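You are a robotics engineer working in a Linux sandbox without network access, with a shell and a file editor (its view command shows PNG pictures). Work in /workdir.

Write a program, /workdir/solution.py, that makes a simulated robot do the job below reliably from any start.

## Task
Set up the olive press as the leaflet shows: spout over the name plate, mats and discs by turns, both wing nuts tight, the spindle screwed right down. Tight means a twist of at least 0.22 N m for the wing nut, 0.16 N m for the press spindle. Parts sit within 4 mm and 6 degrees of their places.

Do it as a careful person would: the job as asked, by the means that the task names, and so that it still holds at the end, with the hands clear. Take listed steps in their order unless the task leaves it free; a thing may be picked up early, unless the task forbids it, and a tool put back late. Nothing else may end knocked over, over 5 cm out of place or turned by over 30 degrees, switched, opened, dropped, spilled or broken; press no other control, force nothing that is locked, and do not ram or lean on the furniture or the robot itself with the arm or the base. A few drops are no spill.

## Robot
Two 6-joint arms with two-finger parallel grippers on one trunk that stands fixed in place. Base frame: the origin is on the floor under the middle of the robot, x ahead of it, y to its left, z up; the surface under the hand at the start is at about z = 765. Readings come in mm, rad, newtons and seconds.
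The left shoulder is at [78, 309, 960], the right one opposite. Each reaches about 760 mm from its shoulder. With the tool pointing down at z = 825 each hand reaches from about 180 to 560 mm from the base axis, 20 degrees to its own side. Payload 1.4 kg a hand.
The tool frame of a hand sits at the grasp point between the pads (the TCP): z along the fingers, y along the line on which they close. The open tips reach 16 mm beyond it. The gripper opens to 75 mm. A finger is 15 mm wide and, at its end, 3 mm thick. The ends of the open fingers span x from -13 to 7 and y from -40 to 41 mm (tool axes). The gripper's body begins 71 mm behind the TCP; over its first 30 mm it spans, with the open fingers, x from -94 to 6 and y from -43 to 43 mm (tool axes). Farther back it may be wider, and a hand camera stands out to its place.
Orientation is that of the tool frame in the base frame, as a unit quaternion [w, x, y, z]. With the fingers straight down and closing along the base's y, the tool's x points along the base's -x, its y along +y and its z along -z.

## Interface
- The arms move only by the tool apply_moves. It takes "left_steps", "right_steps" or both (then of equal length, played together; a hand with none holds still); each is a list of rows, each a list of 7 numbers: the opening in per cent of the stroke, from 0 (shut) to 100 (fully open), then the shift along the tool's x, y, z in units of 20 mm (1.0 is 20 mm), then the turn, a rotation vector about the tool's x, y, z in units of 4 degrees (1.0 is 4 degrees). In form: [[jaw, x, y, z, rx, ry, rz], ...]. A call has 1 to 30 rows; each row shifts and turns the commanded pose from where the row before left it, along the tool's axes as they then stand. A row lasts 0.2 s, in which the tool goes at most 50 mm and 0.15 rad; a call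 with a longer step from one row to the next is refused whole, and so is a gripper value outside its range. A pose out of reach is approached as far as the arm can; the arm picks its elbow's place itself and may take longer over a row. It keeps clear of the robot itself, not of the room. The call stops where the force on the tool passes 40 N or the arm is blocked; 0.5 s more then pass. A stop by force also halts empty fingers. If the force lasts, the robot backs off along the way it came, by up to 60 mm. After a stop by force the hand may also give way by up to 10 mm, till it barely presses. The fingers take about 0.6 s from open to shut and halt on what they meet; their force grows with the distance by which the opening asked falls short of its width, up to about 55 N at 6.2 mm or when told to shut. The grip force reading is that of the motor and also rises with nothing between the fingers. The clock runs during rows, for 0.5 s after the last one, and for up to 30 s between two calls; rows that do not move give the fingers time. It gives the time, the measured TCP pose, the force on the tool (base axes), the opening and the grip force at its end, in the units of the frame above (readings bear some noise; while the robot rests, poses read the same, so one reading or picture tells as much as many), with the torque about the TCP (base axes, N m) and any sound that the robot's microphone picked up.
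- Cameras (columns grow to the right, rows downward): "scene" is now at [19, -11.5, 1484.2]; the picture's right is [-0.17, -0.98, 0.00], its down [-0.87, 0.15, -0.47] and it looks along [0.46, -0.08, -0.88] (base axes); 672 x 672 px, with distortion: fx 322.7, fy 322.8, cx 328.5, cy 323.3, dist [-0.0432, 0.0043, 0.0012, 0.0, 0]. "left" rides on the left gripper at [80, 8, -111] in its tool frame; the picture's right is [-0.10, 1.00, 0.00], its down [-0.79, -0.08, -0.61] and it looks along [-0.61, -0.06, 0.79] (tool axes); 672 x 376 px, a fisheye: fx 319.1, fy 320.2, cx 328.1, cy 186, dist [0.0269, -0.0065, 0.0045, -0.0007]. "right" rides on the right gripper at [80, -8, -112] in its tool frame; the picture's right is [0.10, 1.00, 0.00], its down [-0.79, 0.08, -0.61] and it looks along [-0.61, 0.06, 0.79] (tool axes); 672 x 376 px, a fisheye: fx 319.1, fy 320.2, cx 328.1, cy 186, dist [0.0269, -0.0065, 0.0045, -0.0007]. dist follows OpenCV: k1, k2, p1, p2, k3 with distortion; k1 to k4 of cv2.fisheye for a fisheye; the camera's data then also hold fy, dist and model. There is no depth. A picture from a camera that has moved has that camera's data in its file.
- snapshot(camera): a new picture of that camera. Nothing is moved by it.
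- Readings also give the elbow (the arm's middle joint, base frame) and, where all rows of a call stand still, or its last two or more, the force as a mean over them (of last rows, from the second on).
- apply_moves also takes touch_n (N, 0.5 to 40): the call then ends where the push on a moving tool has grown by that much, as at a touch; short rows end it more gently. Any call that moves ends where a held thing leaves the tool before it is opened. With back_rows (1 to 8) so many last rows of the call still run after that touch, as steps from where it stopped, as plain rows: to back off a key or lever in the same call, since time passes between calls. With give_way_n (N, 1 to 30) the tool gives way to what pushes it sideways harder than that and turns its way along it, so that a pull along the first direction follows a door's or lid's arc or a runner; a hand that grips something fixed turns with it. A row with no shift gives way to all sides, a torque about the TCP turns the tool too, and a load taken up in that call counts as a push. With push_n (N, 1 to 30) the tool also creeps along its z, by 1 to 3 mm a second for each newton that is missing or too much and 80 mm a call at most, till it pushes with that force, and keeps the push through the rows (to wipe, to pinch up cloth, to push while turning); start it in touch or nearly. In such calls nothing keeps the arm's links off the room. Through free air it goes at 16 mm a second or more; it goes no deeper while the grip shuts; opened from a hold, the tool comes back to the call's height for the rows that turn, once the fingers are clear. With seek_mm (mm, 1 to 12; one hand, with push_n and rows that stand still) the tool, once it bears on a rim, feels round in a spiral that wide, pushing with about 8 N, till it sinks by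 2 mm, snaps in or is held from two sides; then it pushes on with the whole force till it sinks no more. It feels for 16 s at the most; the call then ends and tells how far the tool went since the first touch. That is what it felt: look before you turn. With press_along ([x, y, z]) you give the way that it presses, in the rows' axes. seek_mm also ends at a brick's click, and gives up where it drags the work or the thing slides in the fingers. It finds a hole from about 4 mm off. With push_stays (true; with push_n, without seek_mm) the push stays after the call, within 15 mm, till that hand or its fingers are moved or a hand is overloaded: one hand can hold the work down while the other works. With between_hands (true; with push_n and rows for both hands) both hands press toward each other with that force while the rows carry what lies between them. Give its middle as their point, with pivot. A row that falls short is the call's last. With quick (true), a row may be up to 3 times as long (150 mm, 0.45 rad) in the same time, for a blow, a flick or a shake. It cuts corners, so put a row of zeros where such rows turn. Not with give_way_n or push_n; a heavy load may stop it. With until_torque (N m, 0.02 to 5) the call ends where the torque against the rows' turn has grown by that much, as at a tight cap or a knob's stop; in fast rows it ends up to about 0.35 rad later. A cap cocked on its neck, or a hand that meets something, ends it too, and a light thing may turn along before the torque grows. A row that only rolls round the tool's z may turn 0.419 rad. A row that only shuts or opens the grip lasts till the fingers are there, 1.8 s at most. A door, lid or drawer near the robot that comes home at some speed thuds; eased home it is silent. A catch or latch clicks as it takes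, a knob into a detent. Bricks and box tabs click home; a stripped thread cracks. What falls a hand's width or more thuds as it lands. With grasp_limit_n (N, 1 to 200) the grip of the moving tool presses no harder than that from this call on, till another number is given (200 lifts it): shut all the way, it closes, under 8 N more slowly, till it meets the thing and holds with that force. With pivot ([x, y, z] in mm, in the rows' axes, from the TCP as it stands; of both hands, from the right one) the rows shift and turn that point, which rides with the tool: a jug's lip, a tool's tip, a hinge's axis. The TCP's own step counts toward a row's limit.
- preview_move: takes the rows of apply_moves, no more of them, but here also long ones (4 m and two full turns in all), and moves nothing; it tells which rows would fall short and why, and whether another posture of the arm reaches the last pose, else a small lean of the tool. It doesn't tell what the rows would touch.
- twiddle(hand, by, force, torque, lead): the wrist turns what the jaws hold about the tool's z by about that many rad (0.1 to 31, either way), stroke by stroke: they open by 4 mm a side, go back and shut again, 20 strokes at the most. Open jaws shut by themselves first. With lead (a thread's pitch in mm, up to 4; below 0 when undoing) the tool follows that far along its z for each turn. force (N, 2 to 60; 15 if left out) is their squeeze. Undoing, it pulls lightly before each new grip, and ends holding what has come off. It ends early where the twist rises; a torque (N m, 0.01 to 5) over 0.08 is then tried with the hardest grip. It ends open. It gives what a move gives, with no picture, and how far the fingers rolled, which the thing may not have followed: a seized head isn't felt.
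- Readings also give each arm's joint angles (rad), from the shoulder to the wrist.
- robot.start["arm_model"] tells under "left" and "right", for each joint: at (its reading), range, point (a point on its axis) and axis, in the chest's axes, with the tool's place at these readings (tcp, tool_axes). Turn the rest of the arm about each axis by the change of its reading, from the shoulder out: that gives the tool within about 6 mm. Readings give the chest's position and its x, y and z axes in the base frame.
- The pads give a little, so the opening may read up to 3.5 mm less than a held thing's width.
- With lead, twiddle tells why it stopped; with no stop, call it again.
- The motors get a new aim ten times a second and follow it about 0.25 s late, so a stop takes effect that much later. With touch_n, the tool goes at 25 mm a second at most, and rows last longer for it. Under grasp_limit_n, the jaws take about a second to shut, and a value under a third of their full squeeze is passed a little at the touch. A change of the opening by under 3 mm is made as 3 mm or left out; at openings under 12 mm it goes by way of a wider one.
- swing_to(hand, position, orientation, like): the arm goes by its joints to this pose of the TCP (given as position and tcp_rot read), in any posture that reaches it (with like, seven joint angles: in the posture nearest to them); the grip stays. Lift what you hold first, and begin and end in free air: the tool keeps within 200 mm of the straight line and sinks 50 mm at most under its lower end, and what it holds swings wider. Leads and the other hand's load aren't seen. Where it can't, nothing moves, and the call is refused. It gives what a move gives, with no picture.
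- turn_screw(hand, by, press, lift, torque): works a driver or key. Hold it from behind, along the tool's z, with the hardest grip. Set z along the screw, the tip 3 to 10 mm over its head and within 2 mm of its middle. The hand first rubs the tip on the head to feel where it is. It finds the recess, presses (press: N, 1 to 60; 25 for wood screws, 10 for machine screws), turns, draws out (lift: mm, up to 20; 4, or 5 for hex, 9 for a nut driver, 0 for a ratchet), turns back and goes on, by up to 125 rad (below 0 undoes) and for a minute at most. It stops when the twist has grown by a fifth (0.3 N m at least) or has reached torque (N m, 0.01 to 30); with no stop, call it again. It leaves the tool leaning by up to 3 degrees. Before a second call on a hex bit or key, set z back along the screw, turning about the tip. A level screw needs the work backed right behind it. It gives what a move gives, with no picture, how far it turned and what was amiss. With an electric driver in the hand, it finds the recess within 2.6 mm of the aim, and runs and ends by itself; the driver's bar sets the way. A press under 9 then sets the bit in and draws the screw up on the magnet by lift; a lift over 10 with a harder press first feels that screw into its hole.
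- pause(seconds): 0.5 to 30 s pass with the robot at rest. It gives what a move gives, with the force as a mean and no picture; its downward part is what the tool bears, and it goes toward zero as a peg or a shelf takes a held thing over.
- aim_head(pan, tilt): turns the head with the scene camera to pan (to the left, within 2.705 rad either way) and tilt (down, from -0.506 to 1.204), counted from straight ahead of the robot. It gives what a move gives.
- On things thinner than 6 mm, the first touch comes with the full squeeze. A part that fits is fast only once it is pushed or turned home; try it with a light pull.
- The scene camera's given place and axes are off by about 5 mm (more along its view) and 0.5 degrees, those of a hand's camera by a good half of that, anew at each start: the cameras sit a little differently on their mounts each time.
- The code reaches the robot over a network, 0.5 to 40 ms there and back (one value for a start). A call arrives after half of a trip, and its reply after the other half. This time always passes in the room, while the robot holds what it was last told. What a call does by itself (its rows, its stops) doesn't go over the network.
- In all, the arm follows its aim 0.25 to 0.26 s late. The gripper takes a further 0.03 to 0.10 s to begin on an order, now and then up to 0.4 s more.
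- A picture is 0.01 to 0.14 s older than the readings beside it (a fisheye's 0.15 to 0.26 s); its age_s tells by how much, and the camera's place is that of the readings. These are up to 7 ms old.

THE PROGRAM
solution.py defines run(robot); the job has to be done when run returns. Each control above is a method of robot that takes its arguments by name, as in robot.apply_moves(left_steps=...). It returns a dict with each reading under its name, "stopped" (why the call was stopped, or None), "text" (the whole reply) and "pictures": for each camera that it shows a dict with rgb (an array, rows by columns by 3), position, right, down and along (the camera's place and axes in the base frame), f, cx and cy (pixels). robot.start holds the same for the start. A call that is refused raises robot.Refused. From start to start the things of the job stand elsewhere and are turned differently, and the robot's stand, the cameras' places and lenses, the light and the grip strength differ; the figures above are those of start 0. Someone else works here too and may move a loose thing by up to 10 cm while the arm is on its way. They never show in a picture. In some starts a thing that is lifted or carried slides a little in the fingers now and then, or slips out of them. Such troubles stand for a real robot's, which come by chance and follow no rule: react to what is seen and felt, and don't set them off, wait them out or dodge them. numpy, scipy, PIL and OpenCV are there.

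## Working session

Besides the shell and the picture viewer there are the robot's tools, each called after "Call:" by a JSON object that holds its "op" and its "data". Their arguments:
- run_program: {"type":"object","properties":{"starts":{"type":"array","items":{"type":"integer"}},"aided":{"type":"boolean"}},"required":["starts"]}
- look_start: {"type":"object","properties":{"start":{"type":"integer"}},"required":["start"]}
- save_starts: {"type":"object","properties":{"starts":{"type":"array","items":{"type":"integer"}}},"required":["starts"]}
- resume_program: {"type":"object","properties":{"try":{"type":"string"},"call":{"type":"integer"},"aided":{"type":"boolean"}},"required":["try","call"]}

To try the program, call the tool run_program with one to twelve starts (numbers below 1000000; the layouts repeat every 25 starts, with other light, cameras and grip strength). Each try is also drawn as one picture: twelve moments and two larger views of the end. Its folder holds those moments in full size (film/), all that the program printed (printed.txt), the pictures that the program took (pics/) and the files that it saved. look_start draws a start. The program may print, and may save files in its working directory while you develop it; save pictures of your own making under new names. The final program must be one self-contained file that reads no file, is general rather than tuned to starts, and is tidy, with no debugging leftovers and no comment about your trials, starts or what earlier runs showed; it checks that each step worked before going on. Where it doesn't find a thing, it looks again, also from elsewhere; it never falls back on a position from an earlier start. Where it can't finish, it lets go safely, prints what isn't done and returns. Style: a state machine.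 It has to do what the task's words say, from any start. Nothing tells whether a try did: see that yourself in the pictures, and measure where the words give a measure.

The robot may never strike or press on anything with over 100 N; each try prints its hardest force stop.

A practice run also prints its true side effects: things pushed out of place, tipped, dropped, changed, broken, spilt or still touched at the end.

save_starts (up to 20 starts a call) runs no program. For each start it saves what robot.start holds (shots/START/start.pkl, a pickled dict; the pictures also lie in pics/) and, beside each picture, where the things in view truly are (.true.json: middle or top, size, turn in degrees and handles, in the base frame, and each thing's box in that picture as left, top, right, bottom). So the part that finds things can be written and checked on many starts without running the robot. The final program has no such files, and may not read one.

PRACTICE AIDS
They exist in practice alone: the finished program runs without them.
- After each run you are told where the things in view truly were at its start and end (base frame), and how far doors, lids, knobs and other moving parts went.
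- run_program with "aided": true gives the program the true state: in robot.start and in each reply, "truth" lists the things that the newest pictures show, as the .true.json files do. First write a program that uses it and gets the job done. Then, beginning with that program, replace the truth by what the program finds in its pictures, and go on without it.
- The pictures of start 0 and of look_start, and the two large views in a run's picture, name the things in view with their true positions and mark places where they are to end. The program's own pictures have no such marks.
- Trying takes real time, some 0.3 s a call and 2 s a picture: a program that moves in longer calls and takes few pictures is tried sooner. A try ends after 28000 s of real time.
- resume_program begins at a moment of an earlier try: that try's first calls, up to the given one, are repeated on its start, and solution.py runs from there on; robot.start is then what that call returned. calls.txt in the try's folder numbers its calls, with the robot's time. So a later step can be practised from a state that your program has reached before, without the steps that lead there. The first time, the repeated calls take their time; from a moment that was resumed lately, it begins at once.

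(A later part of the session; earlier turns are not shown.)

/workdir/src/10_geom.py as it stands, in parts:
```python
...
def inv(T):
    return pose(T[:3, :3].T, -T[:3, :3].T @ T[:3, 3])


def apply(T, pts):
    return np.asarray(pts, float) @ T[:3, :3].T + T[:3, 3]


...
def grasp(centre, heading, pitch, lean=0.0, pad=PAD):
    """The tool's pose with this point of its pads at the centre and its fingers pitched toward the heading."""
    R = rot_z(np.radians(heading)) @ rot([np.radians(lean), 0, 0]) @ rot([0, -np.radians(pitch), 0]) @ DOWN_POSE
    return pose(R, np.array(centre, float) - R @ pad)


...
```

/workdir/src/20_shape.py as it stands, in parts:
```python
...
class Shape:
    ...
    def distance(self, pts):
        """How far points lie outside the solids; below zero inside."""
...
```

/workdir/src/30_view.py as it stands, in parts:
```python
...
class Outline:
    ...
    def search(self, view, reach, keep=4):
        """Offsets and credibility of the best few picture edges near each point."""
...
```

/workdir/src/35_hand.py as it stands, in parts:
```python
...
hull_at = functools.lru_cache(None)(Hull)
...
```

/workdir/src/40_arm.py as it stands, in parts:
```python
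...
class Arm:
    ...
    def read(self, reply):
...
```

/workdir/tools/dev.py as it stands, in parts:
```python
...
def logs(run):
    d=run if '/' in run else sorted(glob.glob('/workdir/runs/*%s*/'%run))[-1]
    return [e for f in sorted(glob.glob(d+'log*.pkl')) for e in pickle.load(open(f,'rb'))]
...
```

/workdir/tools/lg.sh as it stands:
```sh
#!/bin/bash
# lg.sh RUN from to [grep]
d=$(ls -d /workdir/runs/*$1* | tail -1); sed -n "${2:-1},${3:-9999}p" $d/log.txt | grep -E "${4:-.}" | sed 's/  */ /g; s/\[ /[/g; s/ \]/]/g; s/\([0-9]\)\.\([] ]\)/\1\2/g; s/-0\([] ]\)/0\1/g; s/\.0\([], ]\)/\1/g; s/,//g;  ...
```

```bash
cd /workdir; cat > tmp/t.py <<'EOF'
exec(open('tools/dev.py').read())
a=np.linspace(0,2*np.pi,48); hub=np.vstack([np.c_[r*np.cos(a),r*np.sin(a),0*a+z] for r,z in((12.2,41.2),(10,41.2),(12.2,45),(12.2,50),(12.2,54),(12.2,58),(9.2,61))])
bar=np.vstack([np.c_[0*a+x,5.5*np.cos(a),51+5.5*np.sin(a)] for x in range(-40,41,3)])
for pitch, z in ((70, 16), (80, 18), (90, 20), (100, 22), (110, 24), (120, 25), (-70, 29), (-80, 30), (-90, 31), (-100, 29)):
    print(pitch,z,[round(float(hull_at(15).distance(apply(inv(grasp((0, 0, z), 90 + aside, pitch, pad=(0, 0, 8))),np.vstack([hub,bar]))).min()),1) for aside in range(-45,46,15)])
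EOF
python tmp/t.py;  W=130 tools/lg.sh 033_start122 378 394; echo; W=130 tools/lg.sh 033_start101 36 62; echo;  W=130 tools/lg.sh 028_start100 37 49
```

```text
70 16 [-5.1, -3.1, -2.6, -2.6, -2.5, -3.1, -5.2]
80 18 [-3.8, -1.0, -0.9, -1.0, -1.0, -1.1, -3.1]
90 20 [-1.5, 0.4, 0.4, 0.5, 0.5, 0.5, -1.5]
100 22 [1.3, 1.9, 1.9, 2.0, 2.0, 2.0, 1.2]
110 24 [3.3, 3.2, 3.2, 3.1, 3.1, 3.1, 3.1]
120 25 [4.9, 4.8, 4.8, 4.8, 4.8, 4.8, 4.9]
-70 29 [1.1, 1.1, 1.0, 0.9, 1.0, 1.0, 1.0]
-80 30 [2.2, 2.2, 2.2, 2.2, 2.2, 2.2, 2.2]
-90 31 [3.2, 3.2, 3.2, 3.2, 3.2, 3.2, 3.2]
-100 29 [3.8, 3.8, 3.8, 3.8, 3.8, 3.8, 3.8]
1009 5441s CARRY spindle 
1011 5461s SET_DOWN spindle right w17 o33 p12 h59
 [129]r spindle 0.67/139 d2.2/0.8 [373.1 2.4 810.1] y-40 t91.9 T [352 -20] z797 y-40 t91
 [130]r spindle 0.70/126 d2.4/2 [372.2 4.2 776.7] y-38 t91.1 T [351 -18] z763 y-40 t90
1016 5477s PICK spindle left w15 o31 p21 h45
 [131]l spindle 0.54/56 d0.9/1 [371.4 3.9 776.3] y143 t90.2 T [351 -18] z763 y-40 t90
Setback with the spindle: the fingers shut to 20 mm not 15.
1026 5505s RECOVER spindle 
1027 5507s PICK spindle left w15 o31 p20 h46
 [132]l spindle 0.50/56 d1.1/1.9 [371.6 3.1 775.7] y141 t89.5 T [351 -19] z760 y-43 t90
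Setback with the spindle: the fingers shut to 20 mm not 15.
1033 5517s RECOVER spindle 
1034 5519s PICK spindle left w15 o31 p10 h39
 [133]l spindle 0.53/72 d3.2/6.1 [373.3 0.7 774.4] y141 t88.6 T [351 -19] z760 y-44 t90
 closed 15.2 miss [1 1.2 0.9]
 [134]l spindle 0.61/40 d1.3/0.2 [372.2 2.8 795.7] y141 t88.8 T [350 -17] z782 y-45 t90
1043 5539s CARRY spindle 

 [13]r pin 0.62/43 d1.2/0.6 [332.5 127.7 799] y100 t0.6 T [329 125] z799 y-91 t0
66 406s CARRY pin 
68 416s FIT pin right w12 o28 p24 h-10
 [14]r pin 0.54/44 d3.3/1.2 [516.1 -60.9 818.5] y-10 t1.8 T [515 -65] z819 y159 t1
 [15]l pin 0.70/22 d1.8/3.3 [516.7 -61.6 820] y-10 t1.5 T [515 -65] z819 y159 t1
 settle 4 lower True mouth [0.5 0.2 10.5] from [0.2 -0.8 3.4] to [-0.2 1.2 1.9]
83 456s INSPECT pin 
 [16]l pin 0.72/32 d0.4/4.2 [514.1 -57.3 801.2] y0 t4.2 T [512 -61] z801 y159 t0
 [17]r pin 0.41/55 d7.3/2.2 [521.2 -56.4 802.5] y0 t5.6 T [512 -61] z801 y159 t0
Setback with the pin: it sits 7.4 mm and 1.7 degrees off.
85 459s RECOVER pin 
85 459s PICK pin right w12 o28 p25 h-7
 [18]r pin 0.52/61 d7.3/1.5 [515 -57.6 806.2] y-9 t4.9 T [512 -61] z801 y159 t0
Setback with the pin: it lies otherwise than it seemed.
91 467s RECOVER pin 
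91 467s PICK pin right w12 o28 p21 h38
 [19]r pin 0.48/53 d1.0/4.1 [514.1 -57.4 806.2] y31 t3 T [512 -61] z801 y159 t0
Setback with the pin: it lies otherwise than it seemed.
94 471s RECOVER pin 
94 471s LOCATE pin 
 [20]l base 0.74/222 tray 0.81/104 tray 0.61/126 
99 482s LOCATE pin 
 [21]r base 0.66/203 tray 0.71/183 tray 0.58/77 
105 493s LOCATE pin 
 [22]l base 0.65/203 tray 0.79/69 tray 0.52/146 
110 504s LOCATE pin 
 [23]r base 0.72/147 tray 0.67/134 tray 0.71/135 

50 407s CARRY pin 
51 415s FIT pin right w12 o28 p18 h57
 [14]r pin 0.68/41 d4.1/2.3 [507 -61.8 823] y61 t2.7 T [509 -61] z824 y-38 t2
 [15]l pin 0.66/30 d0.2/0.4 [506.8 -61.9 823] y61 t2.3 T [509 -61] z824 y-38 t2 LOW leaflet 0.07/26
 settle 2 lower True mouth [0.4 0.1 10.3] from [-0.1 -0.5 3.1] to [-0.3 1.8 0.4]
63 450s INSPECT pin 
 [16]l pin 0.63/44 d0.6/6.4 [508.9 -60 801.4] y0 t6.4 T [511 -60] z801 y-37 t0 LOW leaflet 0.06/27
 [17]r pin 0.47/50 d4.2/6 [512.5 -57.7 801.6] y-2 t6.8 T [511 -60] z801 y-37 t0
Setback with the pin: it sits 4 mm and 2 degrees off.
65 454s RECOVER pin 
65 454s PICK pin right w12 o28 p20 h48
 [18]r pin 0.66/45 d4.0/6.9 [509.2 -59.8 800.9] y58 t0.5 T [511 -60] z801 y-37 t0
Setback with the pin: it lies otherwise than it seemed.
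```

```bash
cd /workdir; for x in 104:134 107:207 114:77 122:74; do s=${x%:*}; l=${x#*:}; W=130 tools/lg.sh 033_start$s $((l-2)) $((l+4)); n=$(sed -n "$((l+1))p" runs/033_start$s/log.txt | cut -d' ' -f1); grep -B4 -E "^$n " runs/033_start$s/trace.txt | cut -c1-120; echo; done
```

```text
343 1253s PICK beam left w32 o48 p50 h-92
 [64]l beam 0.48/114 d0.5/0.4 [326.4 -306.8 780.9] y178 t0.1 T [330 -306] z781 y-91 t0
Setback with the beam: something is in the fingers' way.
354 1278s RECOVER beam 
354 1278s PICK beam left w32 o48 p50 h-92
 [65]l beam 0.51/121 d1.4/0.7 [325.6 -307.9 780.9] y178 t0.7 T [330 -306] z781 y-91 t0
 closed 31.7 miss [-1.9 0 -0.6]
350 l line<settle rows13  pos[322.9, -302.9, 837.1] open 47.0 grip 0 F[2.5, -4.2, -0.9] tz -0.01
351 l line<settle rows10  pos[324.8, -301.1, 835.3] open 47.0 grip 0 F[2.2, -2.4, 0.3] tz 0.02
352 l line<close_on rows11  pos[325.3, -301.1, 821.8] open 47.0 grip 0 F[-0.6, 0.8, -0.5] tz 0.03
353 l line<settle rows10  pos[325.5, -300.1, 816.9] open 47.0 grip 0 F[1.9, -1.9, 0.2] tz 0.01
354 l line<settle rows10  pos[324.5, -299.5, 816.5] open 47.0 grip 0 F[0.0, 0.9, -0.1] tz 0.00

 [86]r nut 0.63/57 d0.3/0.7 [507.2 15 921.7] y60 t0.3 T [511 15] z922 y61 t0
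527 1987s SCREW nut right w19 o35 p45 h83
Setback with the nut: something is in the fingers' way.
531 1995s RECOVER nut 
 [87]r nut 0.63/56 d0.4/0.2 [507.1 14.7 921.6] y60 t0.2 T [511 15] z922 y61 t0
534 1999s SCREW nut right w19 o35 p45 h82
 closed 18.9 miss [-0.2 0.9 -0.7]
526 r travel<go<reach rows28  pos[505.6, 18.2, 990.7] open 34.4 grip 0 F[2.4, 1.7, 0.6] tz -0.04
528 r line<settle rows13  pos[506.2, 16.7, 973.5] open 34.4 grip 0 F[-1.0, -1.0, -0.1] tz -0.02
529 r line<close_on rows11  pos[504.5, 16.5, 950.0] open 34.4 grip 0 F[-0.1, 0.8, -0.9] tz -0.04
530 r line<settle rows10  pos[504.5, 18.9, 955.0] open 34.4 grip 0 F[8.0, 2.8, 2.2] tz 0.09
531 r line<settle rows10  pos[506.2, 14.2, 952.7] open 34.4 grip 0 F[3.0, 1.8, -1.0] tz -0.04

171 700s PICK mat right w59 o75 p31 h81
 [34]r mat 0.75/157 d0.2/0.2 [430.6 129.7 785] y80 t0.6 T [430 133] z785 y-88 t0
Setback with the mat: something is in the fingers' way.
183 726s RECOVER mat 
183 727s PICK mat right w59 o75 p31 h81
 [35]r mat 0.74/155 d0.6/0.2 [430.4 130.3 785.1] y80 t0.5 T [430 133] z785 y-88 t0
 closed 58.5 miss [0.9 -0.9 2]
179 r line<settle rows13  pos[431.3, 132.5, 823.4] open 75.1 grip 0 F[-1.4, -1.9, 0.7] tz 0.00
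180 r line<settle rows10  pos[429.9, 133.6, 820.6] open 75.1 grip 0 F[-0.1, -0.2, -0.6] tz 0.02
181 r line<close_on rows11  pos[433.0, 135.5, 808.3] open 75.1 grip 0 F[1.2, 1.4, 0.6] tz 0.03
182 r line<settle rows10  pos[431.8, 133.1, 802.4] open 75.1 grip 0 F[-3.0, -3.7, -0.2] tz -0.01
183 r line<settle rows10  pos[428.3, 133.7, 800.8] open 75.1 grip 0 F[1.1, 1.6, -0.3] tz 0.02

167 661s PICK mat right w59 o75 p25 h53
 [32]r mat 0.78/158 d0.3/0.3 [436 124.7 785.3] y53 t0.7 T [435 127] z785 y-91 t0
Setback with the mat: something is in the fingers' way.
179 684s RECOVER mat 
179 684s PICK mat right w59 o75 p26 h64
 [33]r mat 0.80/159 d0.4/0.1 [436.3 124.5 785.3] y63 t0.6 T [435 127] z785 y-91 t0
 closed 58.5 miss [-1.7 2.2 1.8]
175 r line<settle rows13  pos[428.1, 134.5, 827.5] open 75.0 grip 0 F[5.1, 5.4, 0.7] tz -0.04
176 r line<settle rows10  pos[426.5, 135.7, 830.7] open 75.0 grip 0 F[-0.5, 0.8, -0.9] tz -0.01
177 r line<close_on rows11  pos[428.5, 137.4, 815.1] open 75.0 grip 0 F[1.5, 2.6, 0.9] tz -0.03
178 r line<settle rows10  pos[426.4, 136.7, 810.0] open 75.0 grip 0 F[-1.0, -0.3, 0.1] tz 0.02
179 r line<settle rows10  pos[429.3, 138.0, 816.1] open 75.0 grip 0 F[-1.6, -1.5, 0.2] tz 0.03
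```

```bash
cd /workdir; cat > tools/fm.py <<'EOF'
# fm.py RUNs : miss at start of lowering, and outcome
import sys,glob,re,collections,numpy as np
for g in sys.argv[1].split(','):
    D=collections.defaultdict(list)
    for d in sorted(glob.glob('/workdir/runs/%s*/'%g)):
        if d[-13:-1] in('028_start120','028_start121'): continue
        for l in open(d+'log.txt'):
            m=re.match(r'\d+ \d+s FIT (\w+)',l)
            if m: part=m.group(1)
            m=re.search(r'lower (\w+) mouth .* from \[(.*)\] to',l)
            if m: v=[float(x) for x in m.group(2).split()]; D[part].append((m.group(1)=='True',np.hypot(*v[:2]),v[2]))
    print(g,*['%s n%d ok%.2f xy%.1f/%.1f z%.1f~%.1f'%(k,len(v),v[:,0].mean(),np.median(v[v[:,0]>0,1]),np.median(v[v[:,0]==0,1]) if (v[:,0]==0).any() else 0,v[:,2].mean(),v[:,2].std()) for k,v in D.items() for v in [np.array(v)]],sep='\n  ')
EOF
python tools/fm.py 025,028,033; W=150 tools/lg.sh 033_start111 1 200 | grep -A14 "FIT disc" | head -16
```

```text
025
  pan n15 ok0.80 xy1.0/7.5 z2.9~1.6
  pin n15 ok0.80 xy1.4/1.3 z3.3~1.7
  mat n38 ok0.89 xy1.2/1.9 z2.7~1.7
  disc n23 ok1.00 xy0.9/0.0 z3.4~1.2
  block n13 ok0.77 xy1.0/0.7 z3.1~1.2
  beam n21 ok0.48 xy0.9/0.9 z3.4~1.6
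  nut n13 ok1.00 xy1.5/0.0 z1.6~2.6
  spindle n13 ok0.92 xy0.6/0.7 z2.9~1.5
028
  pan n12 ok1.00 xy0.9/0.0 z2.7~1.2
  pin n9 ok1.00 xy0.7/0.0 z3.2~1.1
  mat n28 ok0.86 xy1.3/0.8 z3.3~1.2
  disc n26 ok0.62 xy1.0/0.8 z3.5~1.4
  block n10 ok0.80 xy1.0/1.4 z3.4~0.7
  beam n29 ok0.24 xy0.6/1.4 z2.7~1.5
  nut n15 ok1.00 xy1.6/0.0 z3.3~1.0
  spindle n8 ok0.88 xy1.5/0.2 z2.2~1.7
033
  pan n12 ok1.00 xy1.2/0.0 z3.2~1.7
  pin n13 ok1.00 xy1.1/0.0 z3.2~1.3
  mat n50 ok0.72 xy0.8/1.4 z2.9~1.6
  disc n38 ok0.63 xy0.7/1.0 z3.4~1.0
  block n15 ok0.80 xy0.9/0.9 z3.2~1.1
  beam n19 ok0.63 xy1.0/1.1 z4.0~1.7
  nut n26 ok1.00 xy0.8/0.0 z3.3~2.0
  spindle n7 ok1.00 xy1.1/0.0 z2.4~0.8
137 573s FIT disc left w61 o75 p35 h-11
 [26]l disc 0.73/62 d1.5/0.3 [505.8 -65.6 886.3] y-11 t0.3 T [509 -61] z886 y-135 t0 pin 0.75/34 [-1.8 1]
 [27]r disc 0.44/13 d0.2/0 [505.7 -65.6 886.6] y-11 t0.3 T [509 -61] z886 y-135 t0 pin 0.75/12 [3.6 -3.7]
 settle 4 lower False mouth [3.6 -3.7 40.9] from [0.9 -0.2 1.7] to [6.6 -2.7 42.8]
 [28]l disc 0.81/62 d0.3/0.6 [510.1 -67.9 878.3] y-10 t1 T [514 -63] z878 y-134 t1 pin 0.75/30 [-6.6 1.9]
 [29]r disc 0.53/15 d0.1/0.1 [510 -67.9 878.3] y-10 t1 T [514 -63] z878 y-134 t1 pin 0.51/18 [-10.2 2.3]
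 settle 2 lower False mouth [-10.2 2.3 42.2] from [0.1 0.2 4.2] to [-6.3 2.1 42.9]
 [30]l disc 0.72/62 d0.7/1 [498.1 -63.3 883.8] y-10 t1.2 T [502 -58] z883 y-134 t1 pin 0.77/27 [-5.8 1.6]
 [31]r disc 0.64/17 d0.2/0 [498.1 -63.3 884] y-10 t1.2 T [502 -58] z883 y-134 t1 pin 0.53/18 [3.9 -2.2]
 settle 4 lower False mouth [3.9 -2.7 42.5] from [-0.6 0.8 3.9] to [5.8 -4.9 42.8]
 [32]l disc 0.72/61 d0.4/1.6 [511.4 -69.2 883] y-10 t1.4 T [515 -64] z881 y-135 t2 pin 0.72/36 [-1.6 0.7]
 [33]r disc 0.50/17 d0.4/0 [511.5 -69.3 882.7] y-10 t1.4 T [515 -64] z881 y-135 t2 pin 0.51/22 [-1.7 0.8]
 settle 4 lower True mouth [-1.3 1.4 42.6] from [-1.2 -0.2 2.9] to [0.3 0.9 0.6]
188 701s INSPECT disc 
 [34]r disc 0.67/37 d1.0/1 [508 -65.1 824.2] y-10 t1 T [511 -60] z824 y-134 t0 pin 0.55/11 [2.3 -0.2]
--
```

```bash
cd /workdir; W=150 tools/lg.sh 033_start102 1 200 | grep -A10 "FIT disc" | head -11; cat > tmp/t.py <<'EOF'
exec(open('tools/dev.py').read())
for r in('033_start102','033_start122','028_start105'):
    print(r,*['%d:%d'%(i,t['tilt']) for i,d in enumerate(logs(r)[:70]) for t in d['truth'] or [] if t['name']=='centre pin' and t['centre'][0]>480])
EOF
python tmp/t.py
```

```text
139 588s FIT disc left w61 o75 p36 h-9
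 [27]l disc 0.73/63 d1.2/0.3 [507.5 -60.2 883.2] y-10 t0.2 T [510 -61] z883 y-142 t0 pin 0.68/34 [-5.4 2]
 [28]r disc 0.58/14 d0.9/0.1 [508.3 -60.3 883] y-10 t0.1 T [510 -61] z883 y-142 t0 pin 0.76/10 [9.1 -1.4]
 settle 4 lower False mouth [9.1 -1.4 42] from [-1.1 -0.7 3.5] to [9.1 -3.2 42.7]
 [29]l disc 0.70/62 d1.3/2.1 [518.5 -60.3 881.4] y-10 t2.1 T [520 -62] z880 y-142 t2 pin 0.62/39 [0.2 0.8]
 [30]r disc 0.56/19 d0.2/0 [518.6 -60.3 881.3] y-10 t2 T [520 -62] z880 y-142 t2 pin 0.76/9 [9.7 -1.1]
 settle 4 lower False mouth [9.7 -1.1 42.3] from [-0.2 -0.4 3.2] to [9.4 -0.6 41.5]
 [31]l disc 0.60/63 d1.8/1.8 [518.6 -60.7 880.4] y-10 t1.9 T [520 -61] z880 y-141 t2 pin 0.63/41 [-1.5 0.8]
 [32]r disc 0.33/12 d0.3/0.1 [518.8 -60.6 880.5] y-10 t1.9 T [520 -61] z880 y-141 t2 pin 0.43/17 [-1 0.8]
 settle 4 lower True mouth [-0.9 0.3 42.3] from [-0.6 0.4 0.7] to [1 0.8 0]
185 706s INSPECT disc 
033_start102 13:0 14:0 15:0 16:0 17:0 18:0 19:0 20:0 21:0 22:0 23:0 24:0 25:0 26:0 27:0 28:0 29:0 30:0 31:0 32:0 33:0 34:0 35:0 36:0 37:0 38:0 39:0 40:0 41:0 42:0 43:0 44:0 45:0 46:0 47:0 48:0 49:0 50:0 51:0 52:0 53:0 54:0 55:0 56:0 57:0 58:0 59:0 60:0 61:0 62:0 63:0 64:0 65:0 66:0 67:0 68:0 69:0
033_start122 14:0 15:0 16:0 17:0 18:0 19:0 20:0 21:0 22:0 23:0 24:0 25:0 26:0 27:0 28:0 29:0 30:0 31:0 32:0 33:0 34:0 35:0 36:0 37:0 38:0 39:0 40:0 41:0 42:0 43:0 44:0 45:0 46:0 47:0 48:0 49:0 50:0 51:0 52:0 53:0 54:0 55:0 56:0 57:0 58:0 59:0 60:0 61:0 62:0 63:0 64:0 65:0 66:0 67:0 68:0 69:0
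028_start105 14:0 15:0 16:0 17:0 18:0 19:0 20:0 21:0 22:0 23:0 24:0 25:0 26:0 27:0 28:0 29:0 30:0 31:0 32:0 33:0 34:0 35:0 36:0 37:0 38:0 39:0 40:0 41:0 42:0 43:0 44:0 45:0 46:0 47:0 48:0 49:0 50:0 51:0 52:0 53:0 54:1 55:1 56:1 57:1 58:1 59:1 60:1 61:1 62:1 63:1 64:1 65:1 66:1 67:0 68:0
```

```bash
cd /workdir && wc -l src/*.py && cat tmp/harness.py && cat tools/b.py && free -m && df -h . | tail -1
```

```text
   170 src/10_geom.py
   173 src/20_shape.py
   197 src/25_parts.py
    93 src/27_handling.py
   195 src/30_view.py
    79 src/32_search.py
    77 src/35_hand.py
   186 src/40_arm.py
   139 src/50_world.py
   121 src/55_find.py
   124 src/60_plan.py
   148 src/65_moves.py
    77 src/70_skills.py
   398 src/80_job.py
  2177 total


# ===== DEV HARNESS =====
import pickle, time, traceback, io, base64, zlib, sys
np.set_printoptions(precision=1,suppress=True,linewidth=190)
U6=np.array([1,1,1,57.3,57.3,57.3])
NAMES={'press part tray':'tray','olive press base':'base','oil pan':'pan','centre pin':'pin','steel disc':'disc','filled olive mat':'mat','pressing block':'block','cross beam':'beam','wing nut':'nut','press spindle':'spindle'}
G_=globals()
class Rec:
    def __init__(s,r): s.r=r; s.start=r.start; s.Refused=r.Refused; s.log=[]; s.last=r.start; s.n=0; s.truth=None; s.trace=open('trace.txt','w',buffering=1)
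    def apply_moves(s,**k):
        if s.n>=G_.get('LAST',1e9): raise Halt
        s.n+=1; s.last=L=s.r.apply_moves(**k); h='left' if 'left_steps' in k else 'right'
        s.trace.write('%d %s %s rows%d %s pos%s open %.1f grip %.0f F%s tz %.2f\n'%(s.n,h[0],'<'.join(f.name for f in traceback.extract_stack()[-3:-8:-1] if f.name not in('follow','trace','w','run')),len(k[h+'_steps']),{a:b for a,b in k.items() if 'steps' not in a} or '',L[h+'_position'],L[h+'_opening'],L[h+'_gripper_force'],L[h+'_wrist_force'],L[h+'_ft_torque'][2]))
        if L['stopped']: print('  STOP',s.n,L['stopped'][:130])
        if 'out of reach' in L['text']: print('  SHORT',s.n,[l for l in L['text'].split('\n') if 'out of reach' in l][0][-130:])
        if G_.get('TEXT'): s.trace.write(L['text'][:600]+'\n')
        for l in L['text'].split('\n'):
            if 'sound' in l or 'heard' in l: print('  SOUND',s.n,l)
        return L
    def swing_to(s,**k):
        s.n+=1; h=k['hand']; b=np.array(s.last[h+'_position'])
        try: s.last=L=s.r.swing_to(**k)
        except s.Refused as e: print('  SWING refused',s.n,str(e)[:200]); raise
        d=np.array(L[h+'_position'])-b; s.trace.write('%d %s swing %s open %.1f %s\n'%(s.n,h[0],d,L[h+'_opening'],L['stopped'] or ''))
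        if L['stopped'] or np.linalg.norm(d)>6: print('  SWING',s.n,d,L['stopped'])
        return L
    def aim_head(s,**k): s.n+=1; return s.r.aim_head(**k)
    def snapshot(s,camera):
        r=s.r.snapshot(camera=camera); s.n+=1; s.truth=r.get('truth'); p=dict(r['pictures'][camera]); p['rgb']=cv2.imencode('.webp',np.asarray(p['rgb'],np.uint8),[cv2.IMWRITE_WEBP_QUALITY,101 if LOSSLESS else 95])[1]
        s.log.append(dict(pic=p,cam=camera,n=s.n,truth=s.truth)); return r
LOSSLESS=True
def table_():
    d={id(v):('g',k) for k,v in G_.items() if isinstance(v,(type,Shape)) and getattr(v,'__module__',None) in(Body.__module__,Grip.__module__)}
    d.update({id(v):('s',k) for k,v in SHAPES.items()}); d.update({id(v):('t',k) for k,v in enumerate(TRAYS)}); return d
def freeze(job):
    tb=table_()
    class P(pickle.Pickler):
        def persistent_id(s,o): return ('r',0) if o is job.robot else ('n',0) if isinstance(o,View) else tb.get(id(o))
    f=io.BytesIO(); P(f).dump(job.__dict__); return zlib.compress(f.getvalue())
def thaw(blob,robot):
    class U(pickle.Unpickler):
        def persistent_load(s,i): return robot if i[0]=='r' else None if i[0]=='n' else {'g':G_,'s':SHAPES,'t':TRAYS}[i[0]][i[1]]
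    job=Job.__new__(Job); job.__dict__.update(U(io.BytesIO(zlib.decompress(blob))).load()); a,b=job.world.arms; a.other,b.other=b,a
    for x in(a,b): x.__dict__.setdefault("mishaps",[])
    job.__dict__.setdefault("regrip",False); [x.__dict__.setdefault('angles',[s*x.q[0],x.q[1],0.,x.q[2],x.q[3],np.pi/2-s*x.q[4],-s*x.q[5]]) for x,s in ((a,1),(b,-1))]; job.troubles=0; return job
class Halt(BaseException): pass
def halt(): raise Halt
def truth_of(R,b,base=None):
    T=[t for t in R.truth or [] if NAMES.get(t['name'])==b.name]
    if not T: return ''
    t=min(T,key=lambda t:np.linalg.norm(t['centre']-b.p)); return 'TRUE %s z%s y%d t%d'%(t['centre'][:2],t['foot_top_z'][0],t['yaw'],t['tilt'])
def at(b): return '%s y%.0f t%.1f'%(b.p,np.degrees(yaw_of(b.T)),tilt_of(b.T))
def instrument(R,states):
    t0=time.time()
    def wrap_(owner,name,after=None,before=None):
        f=getattr(owner,name) if owner else G_[name]
        def w(*a,**k):
            c=before(*a) if before else None
            r=f(*a,**k)
            if after: after(r,c,*a)
            return r
        w.__name__=name
        setattr(owner,name,w) if owner else G_.__setitem__(name,w)
    for n in('survey','choose','locate','pick','carry','set_down','fit','inspect','reach','screw','recover','finish'):
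        def before(job,n=n):
            if not job.search: states[R.n,n]=freeze(job)
            if len(job.fitted)>=G_.get('UNTIL',99) or (G_.get('SURVEY') and n=='choose' and not job.search): raise Halt
            if n in('choose','reach'): return
            x=''
            if n in('pick','fit','set_down','screw'):
                h=job.hold; T=job.part.T@h.turn@h.grip.T if n=='pick' else h.arm.T; z=T[:3,2]; x='%s w%d o%d p%.0f h%.0f'%(h.arm.hand,h.grip.width,h.opening,np.degrees(np.arccos(-z[2])),np.degrees(np.arctan2(z[1],z[0])))
            print('%d %ds %s %s %s'%(R.n,time.time()-t0,n.upper(),job.step.name if len(job.fitted)<len(STEPS) else '',x))
        wrap_(Job,n,before=before)
    def looked(v,c,W,arm,*a):
        R.log[-1].update(T=v.T,tool=arm.T,free=np.packbits(v.free),bodies=[(b.name,b.T) for b in W.bodies],seen=[(b.name,*s) for b,s in v.seen.items()])
        b=R.job.part; f=lambda b:'%s %.2f/%d'%(b.name,*v.seen.get(b,(0,0)))
        bad=' LOW '+','.join(f(x) for x in v.seen if v.refutes(x,25)) if any(v.refutes(x,25) for x in v.seen) else ''
        if len(R.job.fitted)<len(STEPS) and R.job.step.onto=='pin' and v.seen.get(R.job.receiver): bad=' '+f(R.job.receiver)+' %s'%R.job.mouth[:2]+bad
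        if b and b in W.bodies and c is not None: print('  [%d]%s %s d%s %s %s%s'%(len(R.log)-1,arm.hand[0],f(b),'%.1f/%.1f'%tuple(np.linalg.norm((difference(b.T,c)*U6).reshape(2,3),axis=1)),at(b),truth_of(R,b),bad))
        else: print('  [%d]%s'%(len(R.log)-1,arm.hand[0]),*[f(x) for x in W.named('tray','base')],bad)
    wrap_(World,'look',looked,lambda W,*a:R.job.part.T if R.job.part else None)
    wrap_(Search,'find',lambda r,c,S,*a:[print('  found',b.name,at(b)) for b in S.world.bodies[c:]],lambda S,*a:len(S.world.bodies))
    wrap_(None,'close_on',lambda r,c,h,T,s:print('  closed %.1f miss %s'%(h.arm.opening,h.arm.miss(T))))
    wrap_(None,'lower_into',lambda r,c,arm,S,m:print('  lower',r,'mouth',m,'from',c,'to',arm.miss(S)),lambda arm,S,m:arm.miss(moved(S,m)))
    wrap_(Arm,'settle',lambda r,c,arm,T,*a:a and print('  settle',R.n-c,end=''),lambda *a:R.n)
    wrap_(None,'start_thread',lambda r,c,arm,*a:(print('  thread',r,at(arm.held)),G_.get('HALT') and halt()))
    wrap_(None,'wind',lambda r,c,arm,ax,d,*a:print('  wind %s %.0f tz %.2f open %.1f'%(arm.hand[0],d,arm.torque[2],arm.opening)))
def run(robot):
    if 'ONLY' in G_: ALL=STEPS; Job.missing=lambda s,n:sum(t.name==n for t in ALL)-len(s.world.named(n)); G_['STEPS']=tuple(STEPS[i] for i in ONLY)
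    R=Rec(robot); states={}; instrument(R,states); out=sys.stdout
    with open('log.txt','w',buffering=1) as f, contextlib.redirect_stdout(f):
        try:
            if 'BLOB' in G_:
                R.job=job=thaw(base64.b64decode(BLOB),R); R.n=RESUME[0]; job.view=job.world.arms[0].view() if 0 else View(VIEWPIC(robot)); first=[getattr(job,RESUME[1])]; sv=job.survey
                job.survey=lambda:(job.__dict__.pop('survey'),first[0])[1]
            else: R.job=job=Job(R)
            job.run()
        except Halt: pass
        except Exception: traceback.print_exc(file=f)
    [pickle.dump(R.log[i:i+60],open('log%03d.pkl'%i,'wb')) for i in range(0,len(R.log),60)]; pickle.dump(states,open('states.pkl','wb'))
def VIEWPIC(robot): return dict(rgb=np.zeros((376,672,3)),f=319,cx=328,cy=186,model='fisheye',dist=[.027,0,0,0],right=[1,0,0],down=[0,1,0],along=[0,0,1],position=[0,0,0])
# b.py [final] [UNTIL=n] [SURVEY=1] [RUN call [state]] : build solution.py
import sys,glob,pickle,base64
A=sys.argv[1:]; s=''.join(open(f).read() for f in sorted(glob.glob('/workdir/src/*.py')))
if 'final' not in A:
    s+=open('/workdir/tmp/harness.py').read()+''.join(a+'\n' for a in A if '=' in a); A=[a for a in A if '=' not in a]
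    if A:
        d=sorted(glob.glob('/workdir/runs/*%s*/'%A[0]))[-1]; S=pickle.load(open(d+'states.pkl','rb')); k=[k for k in S if k[0]==int(A[1]) and (len(A)<3 or k[1]==A[2])][0]
        s+='RESUME=%r\nBLOB=%r\n'%(k,base64.b64encode(S[k]).decode()); print(d,k)
compile(s,'s','exec'); open('/workdir/solution.py','w').write(s)
               total        used        free      shared  buff/cache   available
Mem:            3984         347        3189          13         672        3637
Swap:              0           0           0
/dev/vda        252G  2.8G   79G   4% /
```

```bash
cd /workdir && cat src/80_job.py
```

```text
# ------------------------------------------------------------------ the state machine

class Job:
    """Each state is a method that does one thing, checks it and returns the next state."""

    def __init__(self, robot):
        right, left = Arm(robot, "right"), Arm(robot, "left")
        right.other, left.other = left, right
        self.robot, self.world = robot, World([right, left])
        self.base, self.fitted = None, []
        self.part = self.hold = self.release = self.berth = self.search = self.view = self.errand = None
        self.astray, self.regrip, self.snug, self.strokes, self.sweep = True, False, False, 0, 0.0
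        self.troubles = 0

    def run(self):
        state = self.survey
        while state:
            try:
                state = state()
            except (Setback, self.robot.Refused) as trouble:
                print("Setback with the %s: %s." % (self.step.name, trouble))
                self.troubles += 1
                state = self.recover if self.troubles < 14 else self.finish

    # -------------------------------------------------------------- what the states share

    @property
    def step(self):
        return STEPS[len(self.fitted)]

    @property
    def seat(self):
        return self.base.T @ pose(p=(0, self.step.y, self.step.z))

    @property
    def receiver(self):
        return next(b for b in (self.base, *self.fitted) if b.name == self.step.onto)

    @property
    def mouth(self):
        """Where the part's foot enters, as a shift from its seat."""
        return apply(self.receiver.T, (0, self.step.y, self.step.mouth)) - self.seat[:3, 3]

    @property
    def target(self):
        """The pose in which the held part is to come to rest."""
        return self.berth.body.T @ self.hold.turn

    @property
    def unscrewed(self):
        """How far the nut or the spindle has still to go down."""
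        return self.part.p[2] - self.seat[2, 3] + THREADS[self.part.name].length

    def loose(self, *names):
        return [b for b in self.world.named(*names) if b not in self.fitted]

    def missing(self, name):
        return sum(step.name == name for step in STEPS) - len(self.world.named(name))

    def room(self, arm, reserved=()):
        """What the arm keeps clear of, with the other arm as it stands and at the tool poses reserved for it."""
        postures = [arm.other.q] + [arm.other.joints(T)[0] for T in reserved]
        robot = [TRUNK] + [b for q in postures for b in arm.other.bulk(q)]
        return Room([b for b in self.world.bodies if b.holder is not arm] + robot)

    def park(self, arm):
        T = pose(DOWN_POSE, shoulder(arm.hand) * [1, 1.55, 1] + [195, 0, 30])
        if np.linalg.norm(arm.aim[:3, 3] - T[:3, 3]) > 40:
            travel(arm, self.room(arm), T)

    def go(self, arm, T):
        self.errand = arm, T
        self.park(arm.other)
        travel(arm, self.room(arm), T)

    def look(self, arm, twist=0):
        doubtful = [b for b in [self.part] + [self.receiver] * (self.step.onto == "pin") if b in self.world.bodies]
        self.view = self.world.look(arm, doubtful, twist)
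        if any(self.view.refutes(b, 80) for b in self.world.named("tray", "base")):
            self.astray = True
            raise Setback("the base or a tray is not where it was")
        return self.view

    def plan(self, body):
        return plan_move(self.world, body, self.seat, (self.step.drop, self.mouth[2] + HOVER))

    def lose(self, body):
        """Forgets where a part is and begins a search round its last place."""
        if body.holder:
            self.world.detach(body.holder, np.eye(6))
        self.world.remove(body)
        self.seek([body])

    def seek(self, lost=()):
        self.search = Search(self.world, lost, {self.step.name: [self.seat[:3, 3] + share * self.mouth for share in (0, 1)]})

    def watch(self, arm, slip=1.0):
        """Finds how the part lies in the fingers now."""
        body = arm.held
        if arm.opening < self.hold.grip.width - 8:
            raise Setback("it has slipped out of the fingers")
        for size in (slip, 4.0):
            self.world.loosen(body, slippage(arm.grip, size))
            if not self.look(arm, PARTS[body.name].twist).refutes(body, 30):
                break

    def call_helper(self, helper, reserved=()):
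        """Sets the idle arm's camera to look at the mouth from the side, from a new place, if there is room for it."""
        side = np.sign(shoulder(helper.hand)[1])
        target = apply(self.seat, (0, side * POST_Y * (self.step.name == "beam"), 0)) + self.mouth
        now, sight = (helper.T @ helper.mount)[:3, 3], unit((target - (helper.other.T @ helper.other.mount)[:3, 3]) * [1, 1, 0])

        def drawback(eye):
            alike = (unit((eye - target) * [1, 1, 0]) @ sight) ** 2 + (np.linalg.norm(eye - now) < 70)
            return np.linalg.norm(eye - target) + 0.3 * eye[2] + 300 * alike

        eyes = [around(target, side * bearing, rise, distance)
                for distance in (250, 300, 350) for bearing in range(100, 180, 15) for rise in (20, 30, 42)]
        helper.set_jaws(STROKE)
        for T in itertools.islice(vantages(helper, self.room(helper, reserved), target, sorted(eyes, key=drawback)), 4):
            with contextlib.suppress(Setback):
                return travel(helper, self.room(helper), T)

    def accept(self, body):
        self.fitted.append(body)
        self.strokes = self.troubles = 0
        for arm in self.world.arms:
            arm.mishaps.clear()

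    def unsettle(self):
        """Allows for what handling may have shifted on the press; the pin leans freely in the pan's hole."""
        self.world.loosen(self.base, spread(0.3, 0, 0, 0.2))
        for body, step in zip(self.fitted, STEPS):
            self.world.loosen(body, spread(0.7, 0.2, 0.4, 0.4))
            if body.name == "pin":
                body.T = raised(self.fitted[0].T, step.z - STEPS[0].z)
                self.world.add(body, spread(0.6, 0.3, 5, 1))

    def study(self, arm, tray):
        """Learns the arm's errors, and which tray this is, from two pictures that also serve the search."""
        side, views = np.sign(shoulder(arm.hand)[1]), []
        for x, y, z, heading in ((-170, 30, 170, 0), (-30, 70, 165, -15)):
            self.go(arm, grasp(tray.p + (x, side * y, z), side * heading, 0))
            views.append(self.world.look(arm))
        best = likeliest(views, [Body("tray", shape, tray.T @ turn) for shape in TRAYS for turn in TWOFOLD], [])
        tray.shape, tray.T, self.view = best.shape, best.T, views[1]
        self.world.absorb(arm, views[1], [tray])
        fit(views[0], [tray.copy()], block_diag(spread(2, 2, 0.5, 0.5), FIXED))
        return views

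    # -------------------------------------------------------------- states

    def survey(self):
        """Finds the base, the trays and the leaflet, and has each arm study its tray."""
        world = self.world
        for arm in world.arms:
            self.park(arm)
        for pan, tilt in ((-0.12, 1.05), (0.15, 0.9), (-0.4, 1.2)):
            self.robot.aim_head(pan=pan, tilt=tilt)
            found = find_furniture(View(self.robot.snapshot(camera="scene")["pictures"]["scene"]))
            if found:
                break
        else:
            raise Setback("the base and the trays are not in view")
        for body in world.bodies:
            if not body.holder:
                world.remove(body)
        world.add_all(*found)
        trays = sorted(world.named("tray"), key=lambda b: b.p[1])
        views = [view for arm, tray in zip(world.arms, trays) for view in self.study(arm, tray)]
        before, self.base, self.astray = self.base, world.named("base")[0], False
        for body in self.fitted + [self.part] * bool(self.strokes):
            body.T = self.base.T @ inv(before.T) @ body.T
            world.add(body, spread(2, 0.5, 1, 2))
        self.seek()
        for view in views:
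            self.search.add(view)
        return self.choose

    def choose(self):
        """Decides what comes next."""
        if len(self.fitted) == len(STEPS):
            return self.finish
        if self.astray:
            return self.survey
        if self.search:
            return self.locate
        if self.strokes:
            return self.reach
        if self.part and self.part.holder:
            return self.carry
        if not self.loose(self.step.name):
            self.seek()
            return self.locate
        (_, legs), self.part = min(((self.plan(b), b) for b in self.loose(self.step.name)), key=lambda choice: choice[0][0])
        if not legs:
            self.lose(self.part)
            raise Setback("no grip takes it to its seat")
        self.hold = legs[0][0][1]
        return self.pick

    def locate(self):
        """Looks for the missing parts in the pictures so far, and takes one more from elsewhere."""
        for name in PARTS:
            self.search.find(name, self.missing(name), max(1, (self.troubles - 1) * (name == self.step.name)))
        if not any(map(self.missing, PARTS)) or len(self.search.eyes) > 11:
            self.search.find(self.step.name, int(not self.loose(self.step.name)), 0.05)
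            self.search = None
            self.astray = not self.loose(self.step.name)
            if self.astray:
                raise Setback("it is nowhere to be seen")
            return self.choose
        for arm, T in self.search.overlooks(self.view):
            if not arm.held and Room(self.world.bodies).hand_gap(T, STROKE) > 25:
                self.go(arm, T)
                arm.set_jaws(STROKE)
                self.search.add(self.look(arm))
                return self.locate
        self.astray = True
        raise Setback("no place is left to look from")

    def pick(self):
        """Checks that the part still lies there, takes it and lifts it clear."""
        body, hold, arm, part = self.part, self.hold, self.hold.arm, PARTS[self.part.name]
        body.T = body.T @ hold.turn
        planned = body.T @ hold.grip.T
        arm.set_jaws(hold.opening)
        self.go(arm, hold.back(planned))
        self.world.loosen(body, spread(2, 0.4, 1, 3))
        if not self.look(arm).confirms(body):
            self.lose(body)
            raise Setback("it is not where it was")
        x = difference(body.T @ hold.grip.T, planned)
        if np.linalg.norm(x[:3]) > 5 or np.degrees(np.linalg.norm(x[3:])) > 9:
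            raise Setback("it lies otherwise than it seemed")
        rise = lift_height(Room(self.world.others(body)), body)
        close_on(hold, body.T @ hold.grip.T, part.squeeze)
        grip = pose_in_fingers(arm, body, hold.grip)
        self.world.attach(body, arm, grip, slippage(grip, 0.5))
        arm.weight, self.regrip = part.weight, False
        arm.relax()
        arm.line(raised(arm.aim, rise), 4.0, shake=0.3)
        self.watch(arm, 1.5)
        return self.carry

    def carry(self):
        """Brings the held part over its seat, or over a free spot where it can be gripped anew."""
        arm = self.part.holder
        legs = not self.regrip and self.plan(self.part)[1] or plan_move(self.world, self.part)[1]
        if not legs:
            raise Setback("it cannot be put anywhere as it is held")
        self.berth, self.hold = legs[0][1]
        self.go(arm, raised(self.target, self.berth.rises[1]) @ inv(arm.grip))
        return self.fit if np.linalg.norm(self.berth.body.p - self.seat[:3, 3]) < 15 else self.set_down

    def set_down(self):
        """Puts the held part down on a free spot."""
        arm, drop = self.part.holder, self.berth.rises[0]
        self.watch(arm, 1.0)
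        arm.line(raised(self.target, drop - 1) @ inv(arm.grip), 3.0, shake=0.6)
        self.world.detach(arm, spread(2, 1.5, 4, 5))
        self.part.T = raised(self.part.T, -drop)
        let_go(self.hold)
        if not self.look(arm).confirms(self.part):
            self.lose(self.part)
        return self.choose

    def fit(self):
        """Lines the part up with both cameras, lowers it onto its seat and lets it go."""
        body, arm, step = self.part, self.part.holder, self.step
        ends = [self.target @ turn @ inv(arm.grip) for turn in headings(-FIRST_TURN * (body.name in THREADS), 1, 30)]
        for attempt in range(6):
            if attempt % 2 == 0:
                self.call_helper(arm.other, ends + [self.hold.back(T) for T in ends])
            self.unsettle()
            self.watch(arm, 1.0)
            self.look(arm.other)
            seated = raised(self.seat, step.drop) @ self.hold.turn @ inv(arm.grip)
            mouth = self.mouth - step.drop * UP + rot_z(2.4 * attempt) @ [0.5 * np.sqrt(max(attempt - 1, 0)), 0, 0]
            arm.line(moved(seated, mouth + 8 * UP))
            arm.settle(moved(seated, mouth + 3.5 * UP), 0.5)
            if lower_into(arm, seated, mouth) and (body.name not in THREADS or start_thread(arm, THREADS[body.name].lead)):
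                self.world.detach(arm, spread(1.5, 2, 2, 2))
                body.T = raised(body.T, -step.drop)
                let_go(self.hold)
                return self.inspect
            arm.relax()
            arm.line(raised(arm.aim, mouth[2] + 9 - arm.miss(seated)[2]), 4.0)
            arm.line(moved(seated, mouth + 9 * UP), shake=0.6)
        raise Setback("it does not go onto the " + step.onto)

    def inspect(self):
        """Measures how the part sits."""
        body, arm = self.part, self.hold.arm
        self.unsettle()
        if body.name == "pin":
            body.T = self.seat
            self.world.add(body, spread(1, 1.5, 6, 1))
        views = [self.look(a, PARTS[body.name].twist) for a in (arm.other, arm)]
        if not any(view.confirms(body) for view in views):
            self.lose(body)
            raise Setback("it is not on its seat")
        if body.name in THREADS:
            self.strokes, self.snug = 1, False
            return self.choose
        off = inv(self.seat) @ body.T
        shift = np.linalg.norm(off[:3, 3] * [1, 1, 0.8])
        turn = max(abs(np.degrees(yaw_of(off))) * (body.name == "pan"), tilt_of(off) * (0.3 if body.name == "pin" else 0.7))
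        if shift > 3.2 or turn > 4:
            raise Setback("it sits %.1f mm and %.1f degrees off" % (shift, turn))
        self.accept(body)
        return self.choose

    def reach(self):
        """Chooses the next stroke for the nut or the spindle, and checks from there how it stands on its thread."""
        body, thread, world = self.part, THREADS[self.part.name], self.world
        body.T = turned(yaw_of(body.T), [*self.seat[:2, 3], body.p[2]])
        berth = Berth(world.arms, Room(world.others(body)), body.copy(turned(0, self.seat[:3, 3] - thread.length * UP)),
                      thread.grips, ROUND, (max(self.unscrewed - 3, 0), max(self.unscrewed, 0) + 2))
        busy = self.hold.arm
        self.hold, self.release, self.sweep = plan_stroke(
            berth, yaw_of(body.T), lambda arm, grip: 40 * (arm is not busy) + 200 * (self.snug and not grip.firm))
        arm = self.hold.arm
        body.T = planned = body.T @ self.hold.turn
        arm.set_jaws(self.hold.opening)
        self.go(arm, self.hold.back(planned @ self.hold.grip.T))
        world.loosen(body, spread(0.4, 0.6, 0.3, 5))
        if not any(self.look(arm, degrees).confirms(body) for degrees in (24, 88)):
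            world.loosen(body, spread(1, 2, 1, 5))
            self.call_helper(arm.other)
            if not self.look(arm.other, 88).confirms(body):
                self.strokes = 0
                self.lose(body)
                raise Setback("it does not show on its thread")
        self.strokes += 1
        if self.strokes > 70:
            raise Setback("it does not come tight")
        behind = np.degrees(wrap(yaw_of(body.T) - yaw_of(planned)))
        self.sweep += behind
        return self.screw if abs(behind) < 10 else self.reach

    def screw(self):
        """Gives the nut or the spindle one stroke, and tightens it once it has come down."""
        body, thread, arm = self.part, THREADS[self.part.name], self.hold.arm
        body.T = turned(yaw_of(body.T), [*self.seat[:2, 3], body.p[2]])
        self.park(arm.other)
        close_on(self.hold, body.T @ self.hold.grip.T, 22)
        arm.relax()
        before, self.snug = arm.T, True
        with contextlib.suppress(Interrupted):
            wind(arm, body.p, self.sweep, thread.lead, until_torque=0.2)
            self.snug = False
        rest = self.sweep + np.degrees(yaw_of(arm.T @ inv(before)))
        tight = self.snug and self.hold.grip.firm and tighten(arm, body.p, rest, thread.torque)
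        gone = yaw_of(arm.T @ inv(before))
        body.T = raised(body.T @ turned(gone), thread.lead * gone / (2 * np.pi))
        let_go(self.release if rest < self.sweep / 2 else self.hold)
        if tight and self.unscrewed > 3:
            raise Setback("it is tight %.0f mm before it is down" % self.unscrewed)
        if tight:
            self.accept(body)
        return self.choose

    def recover(self):
        """Opens the fingers unless they hold a part, and notes where things keep going wrong."""
        if self.errand and self.troubles > 1:
            self.errand[0].mishaps.append(self.errand[1])
        for arm in self.world.arms:
            if arm.held and arm.opening < self.hold.grip.width - 8:
                self.lose(arm.held)
            if not arm.held and arm.jaw == 0:
                arm.set_jaws(min(max(arm.opening + 10, self.hold.opening), STROKE))
        self.regrip |= self.troubles % 2 == 0
        if self.troubles % 3 == 0 and self.part in self.loose(self.step.name) and not (self.part.holder or self.strokes):
            self.lose(self.part)
        return self.choose

    def finish(self):
        """Puts down what is held, takes the hands clear and tells what is left undone."""
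        self.regrip = True
        with contextlib.suppress(Setback, self.robot.Refused):
            if self.part and self.part.holder:
                self.carry()
                self.set_down()
        for arm in self.world.arms:
            with contextlib.suppress(Setback, self.robot.Refused):
                arm.set_jaws(max(arm.jaw, min(arm.opening + 10, STROKE)))
                if arm.held:
                    self.lose(arm.held)
                self.park(arm)
        undone = [step.name for step in STEPS[len(self.fitted):]]
        print("Not done: %s." % ", ".join(undone) if undone else "The press is set up.")


def run(robot):
    Job(robot).run()
```

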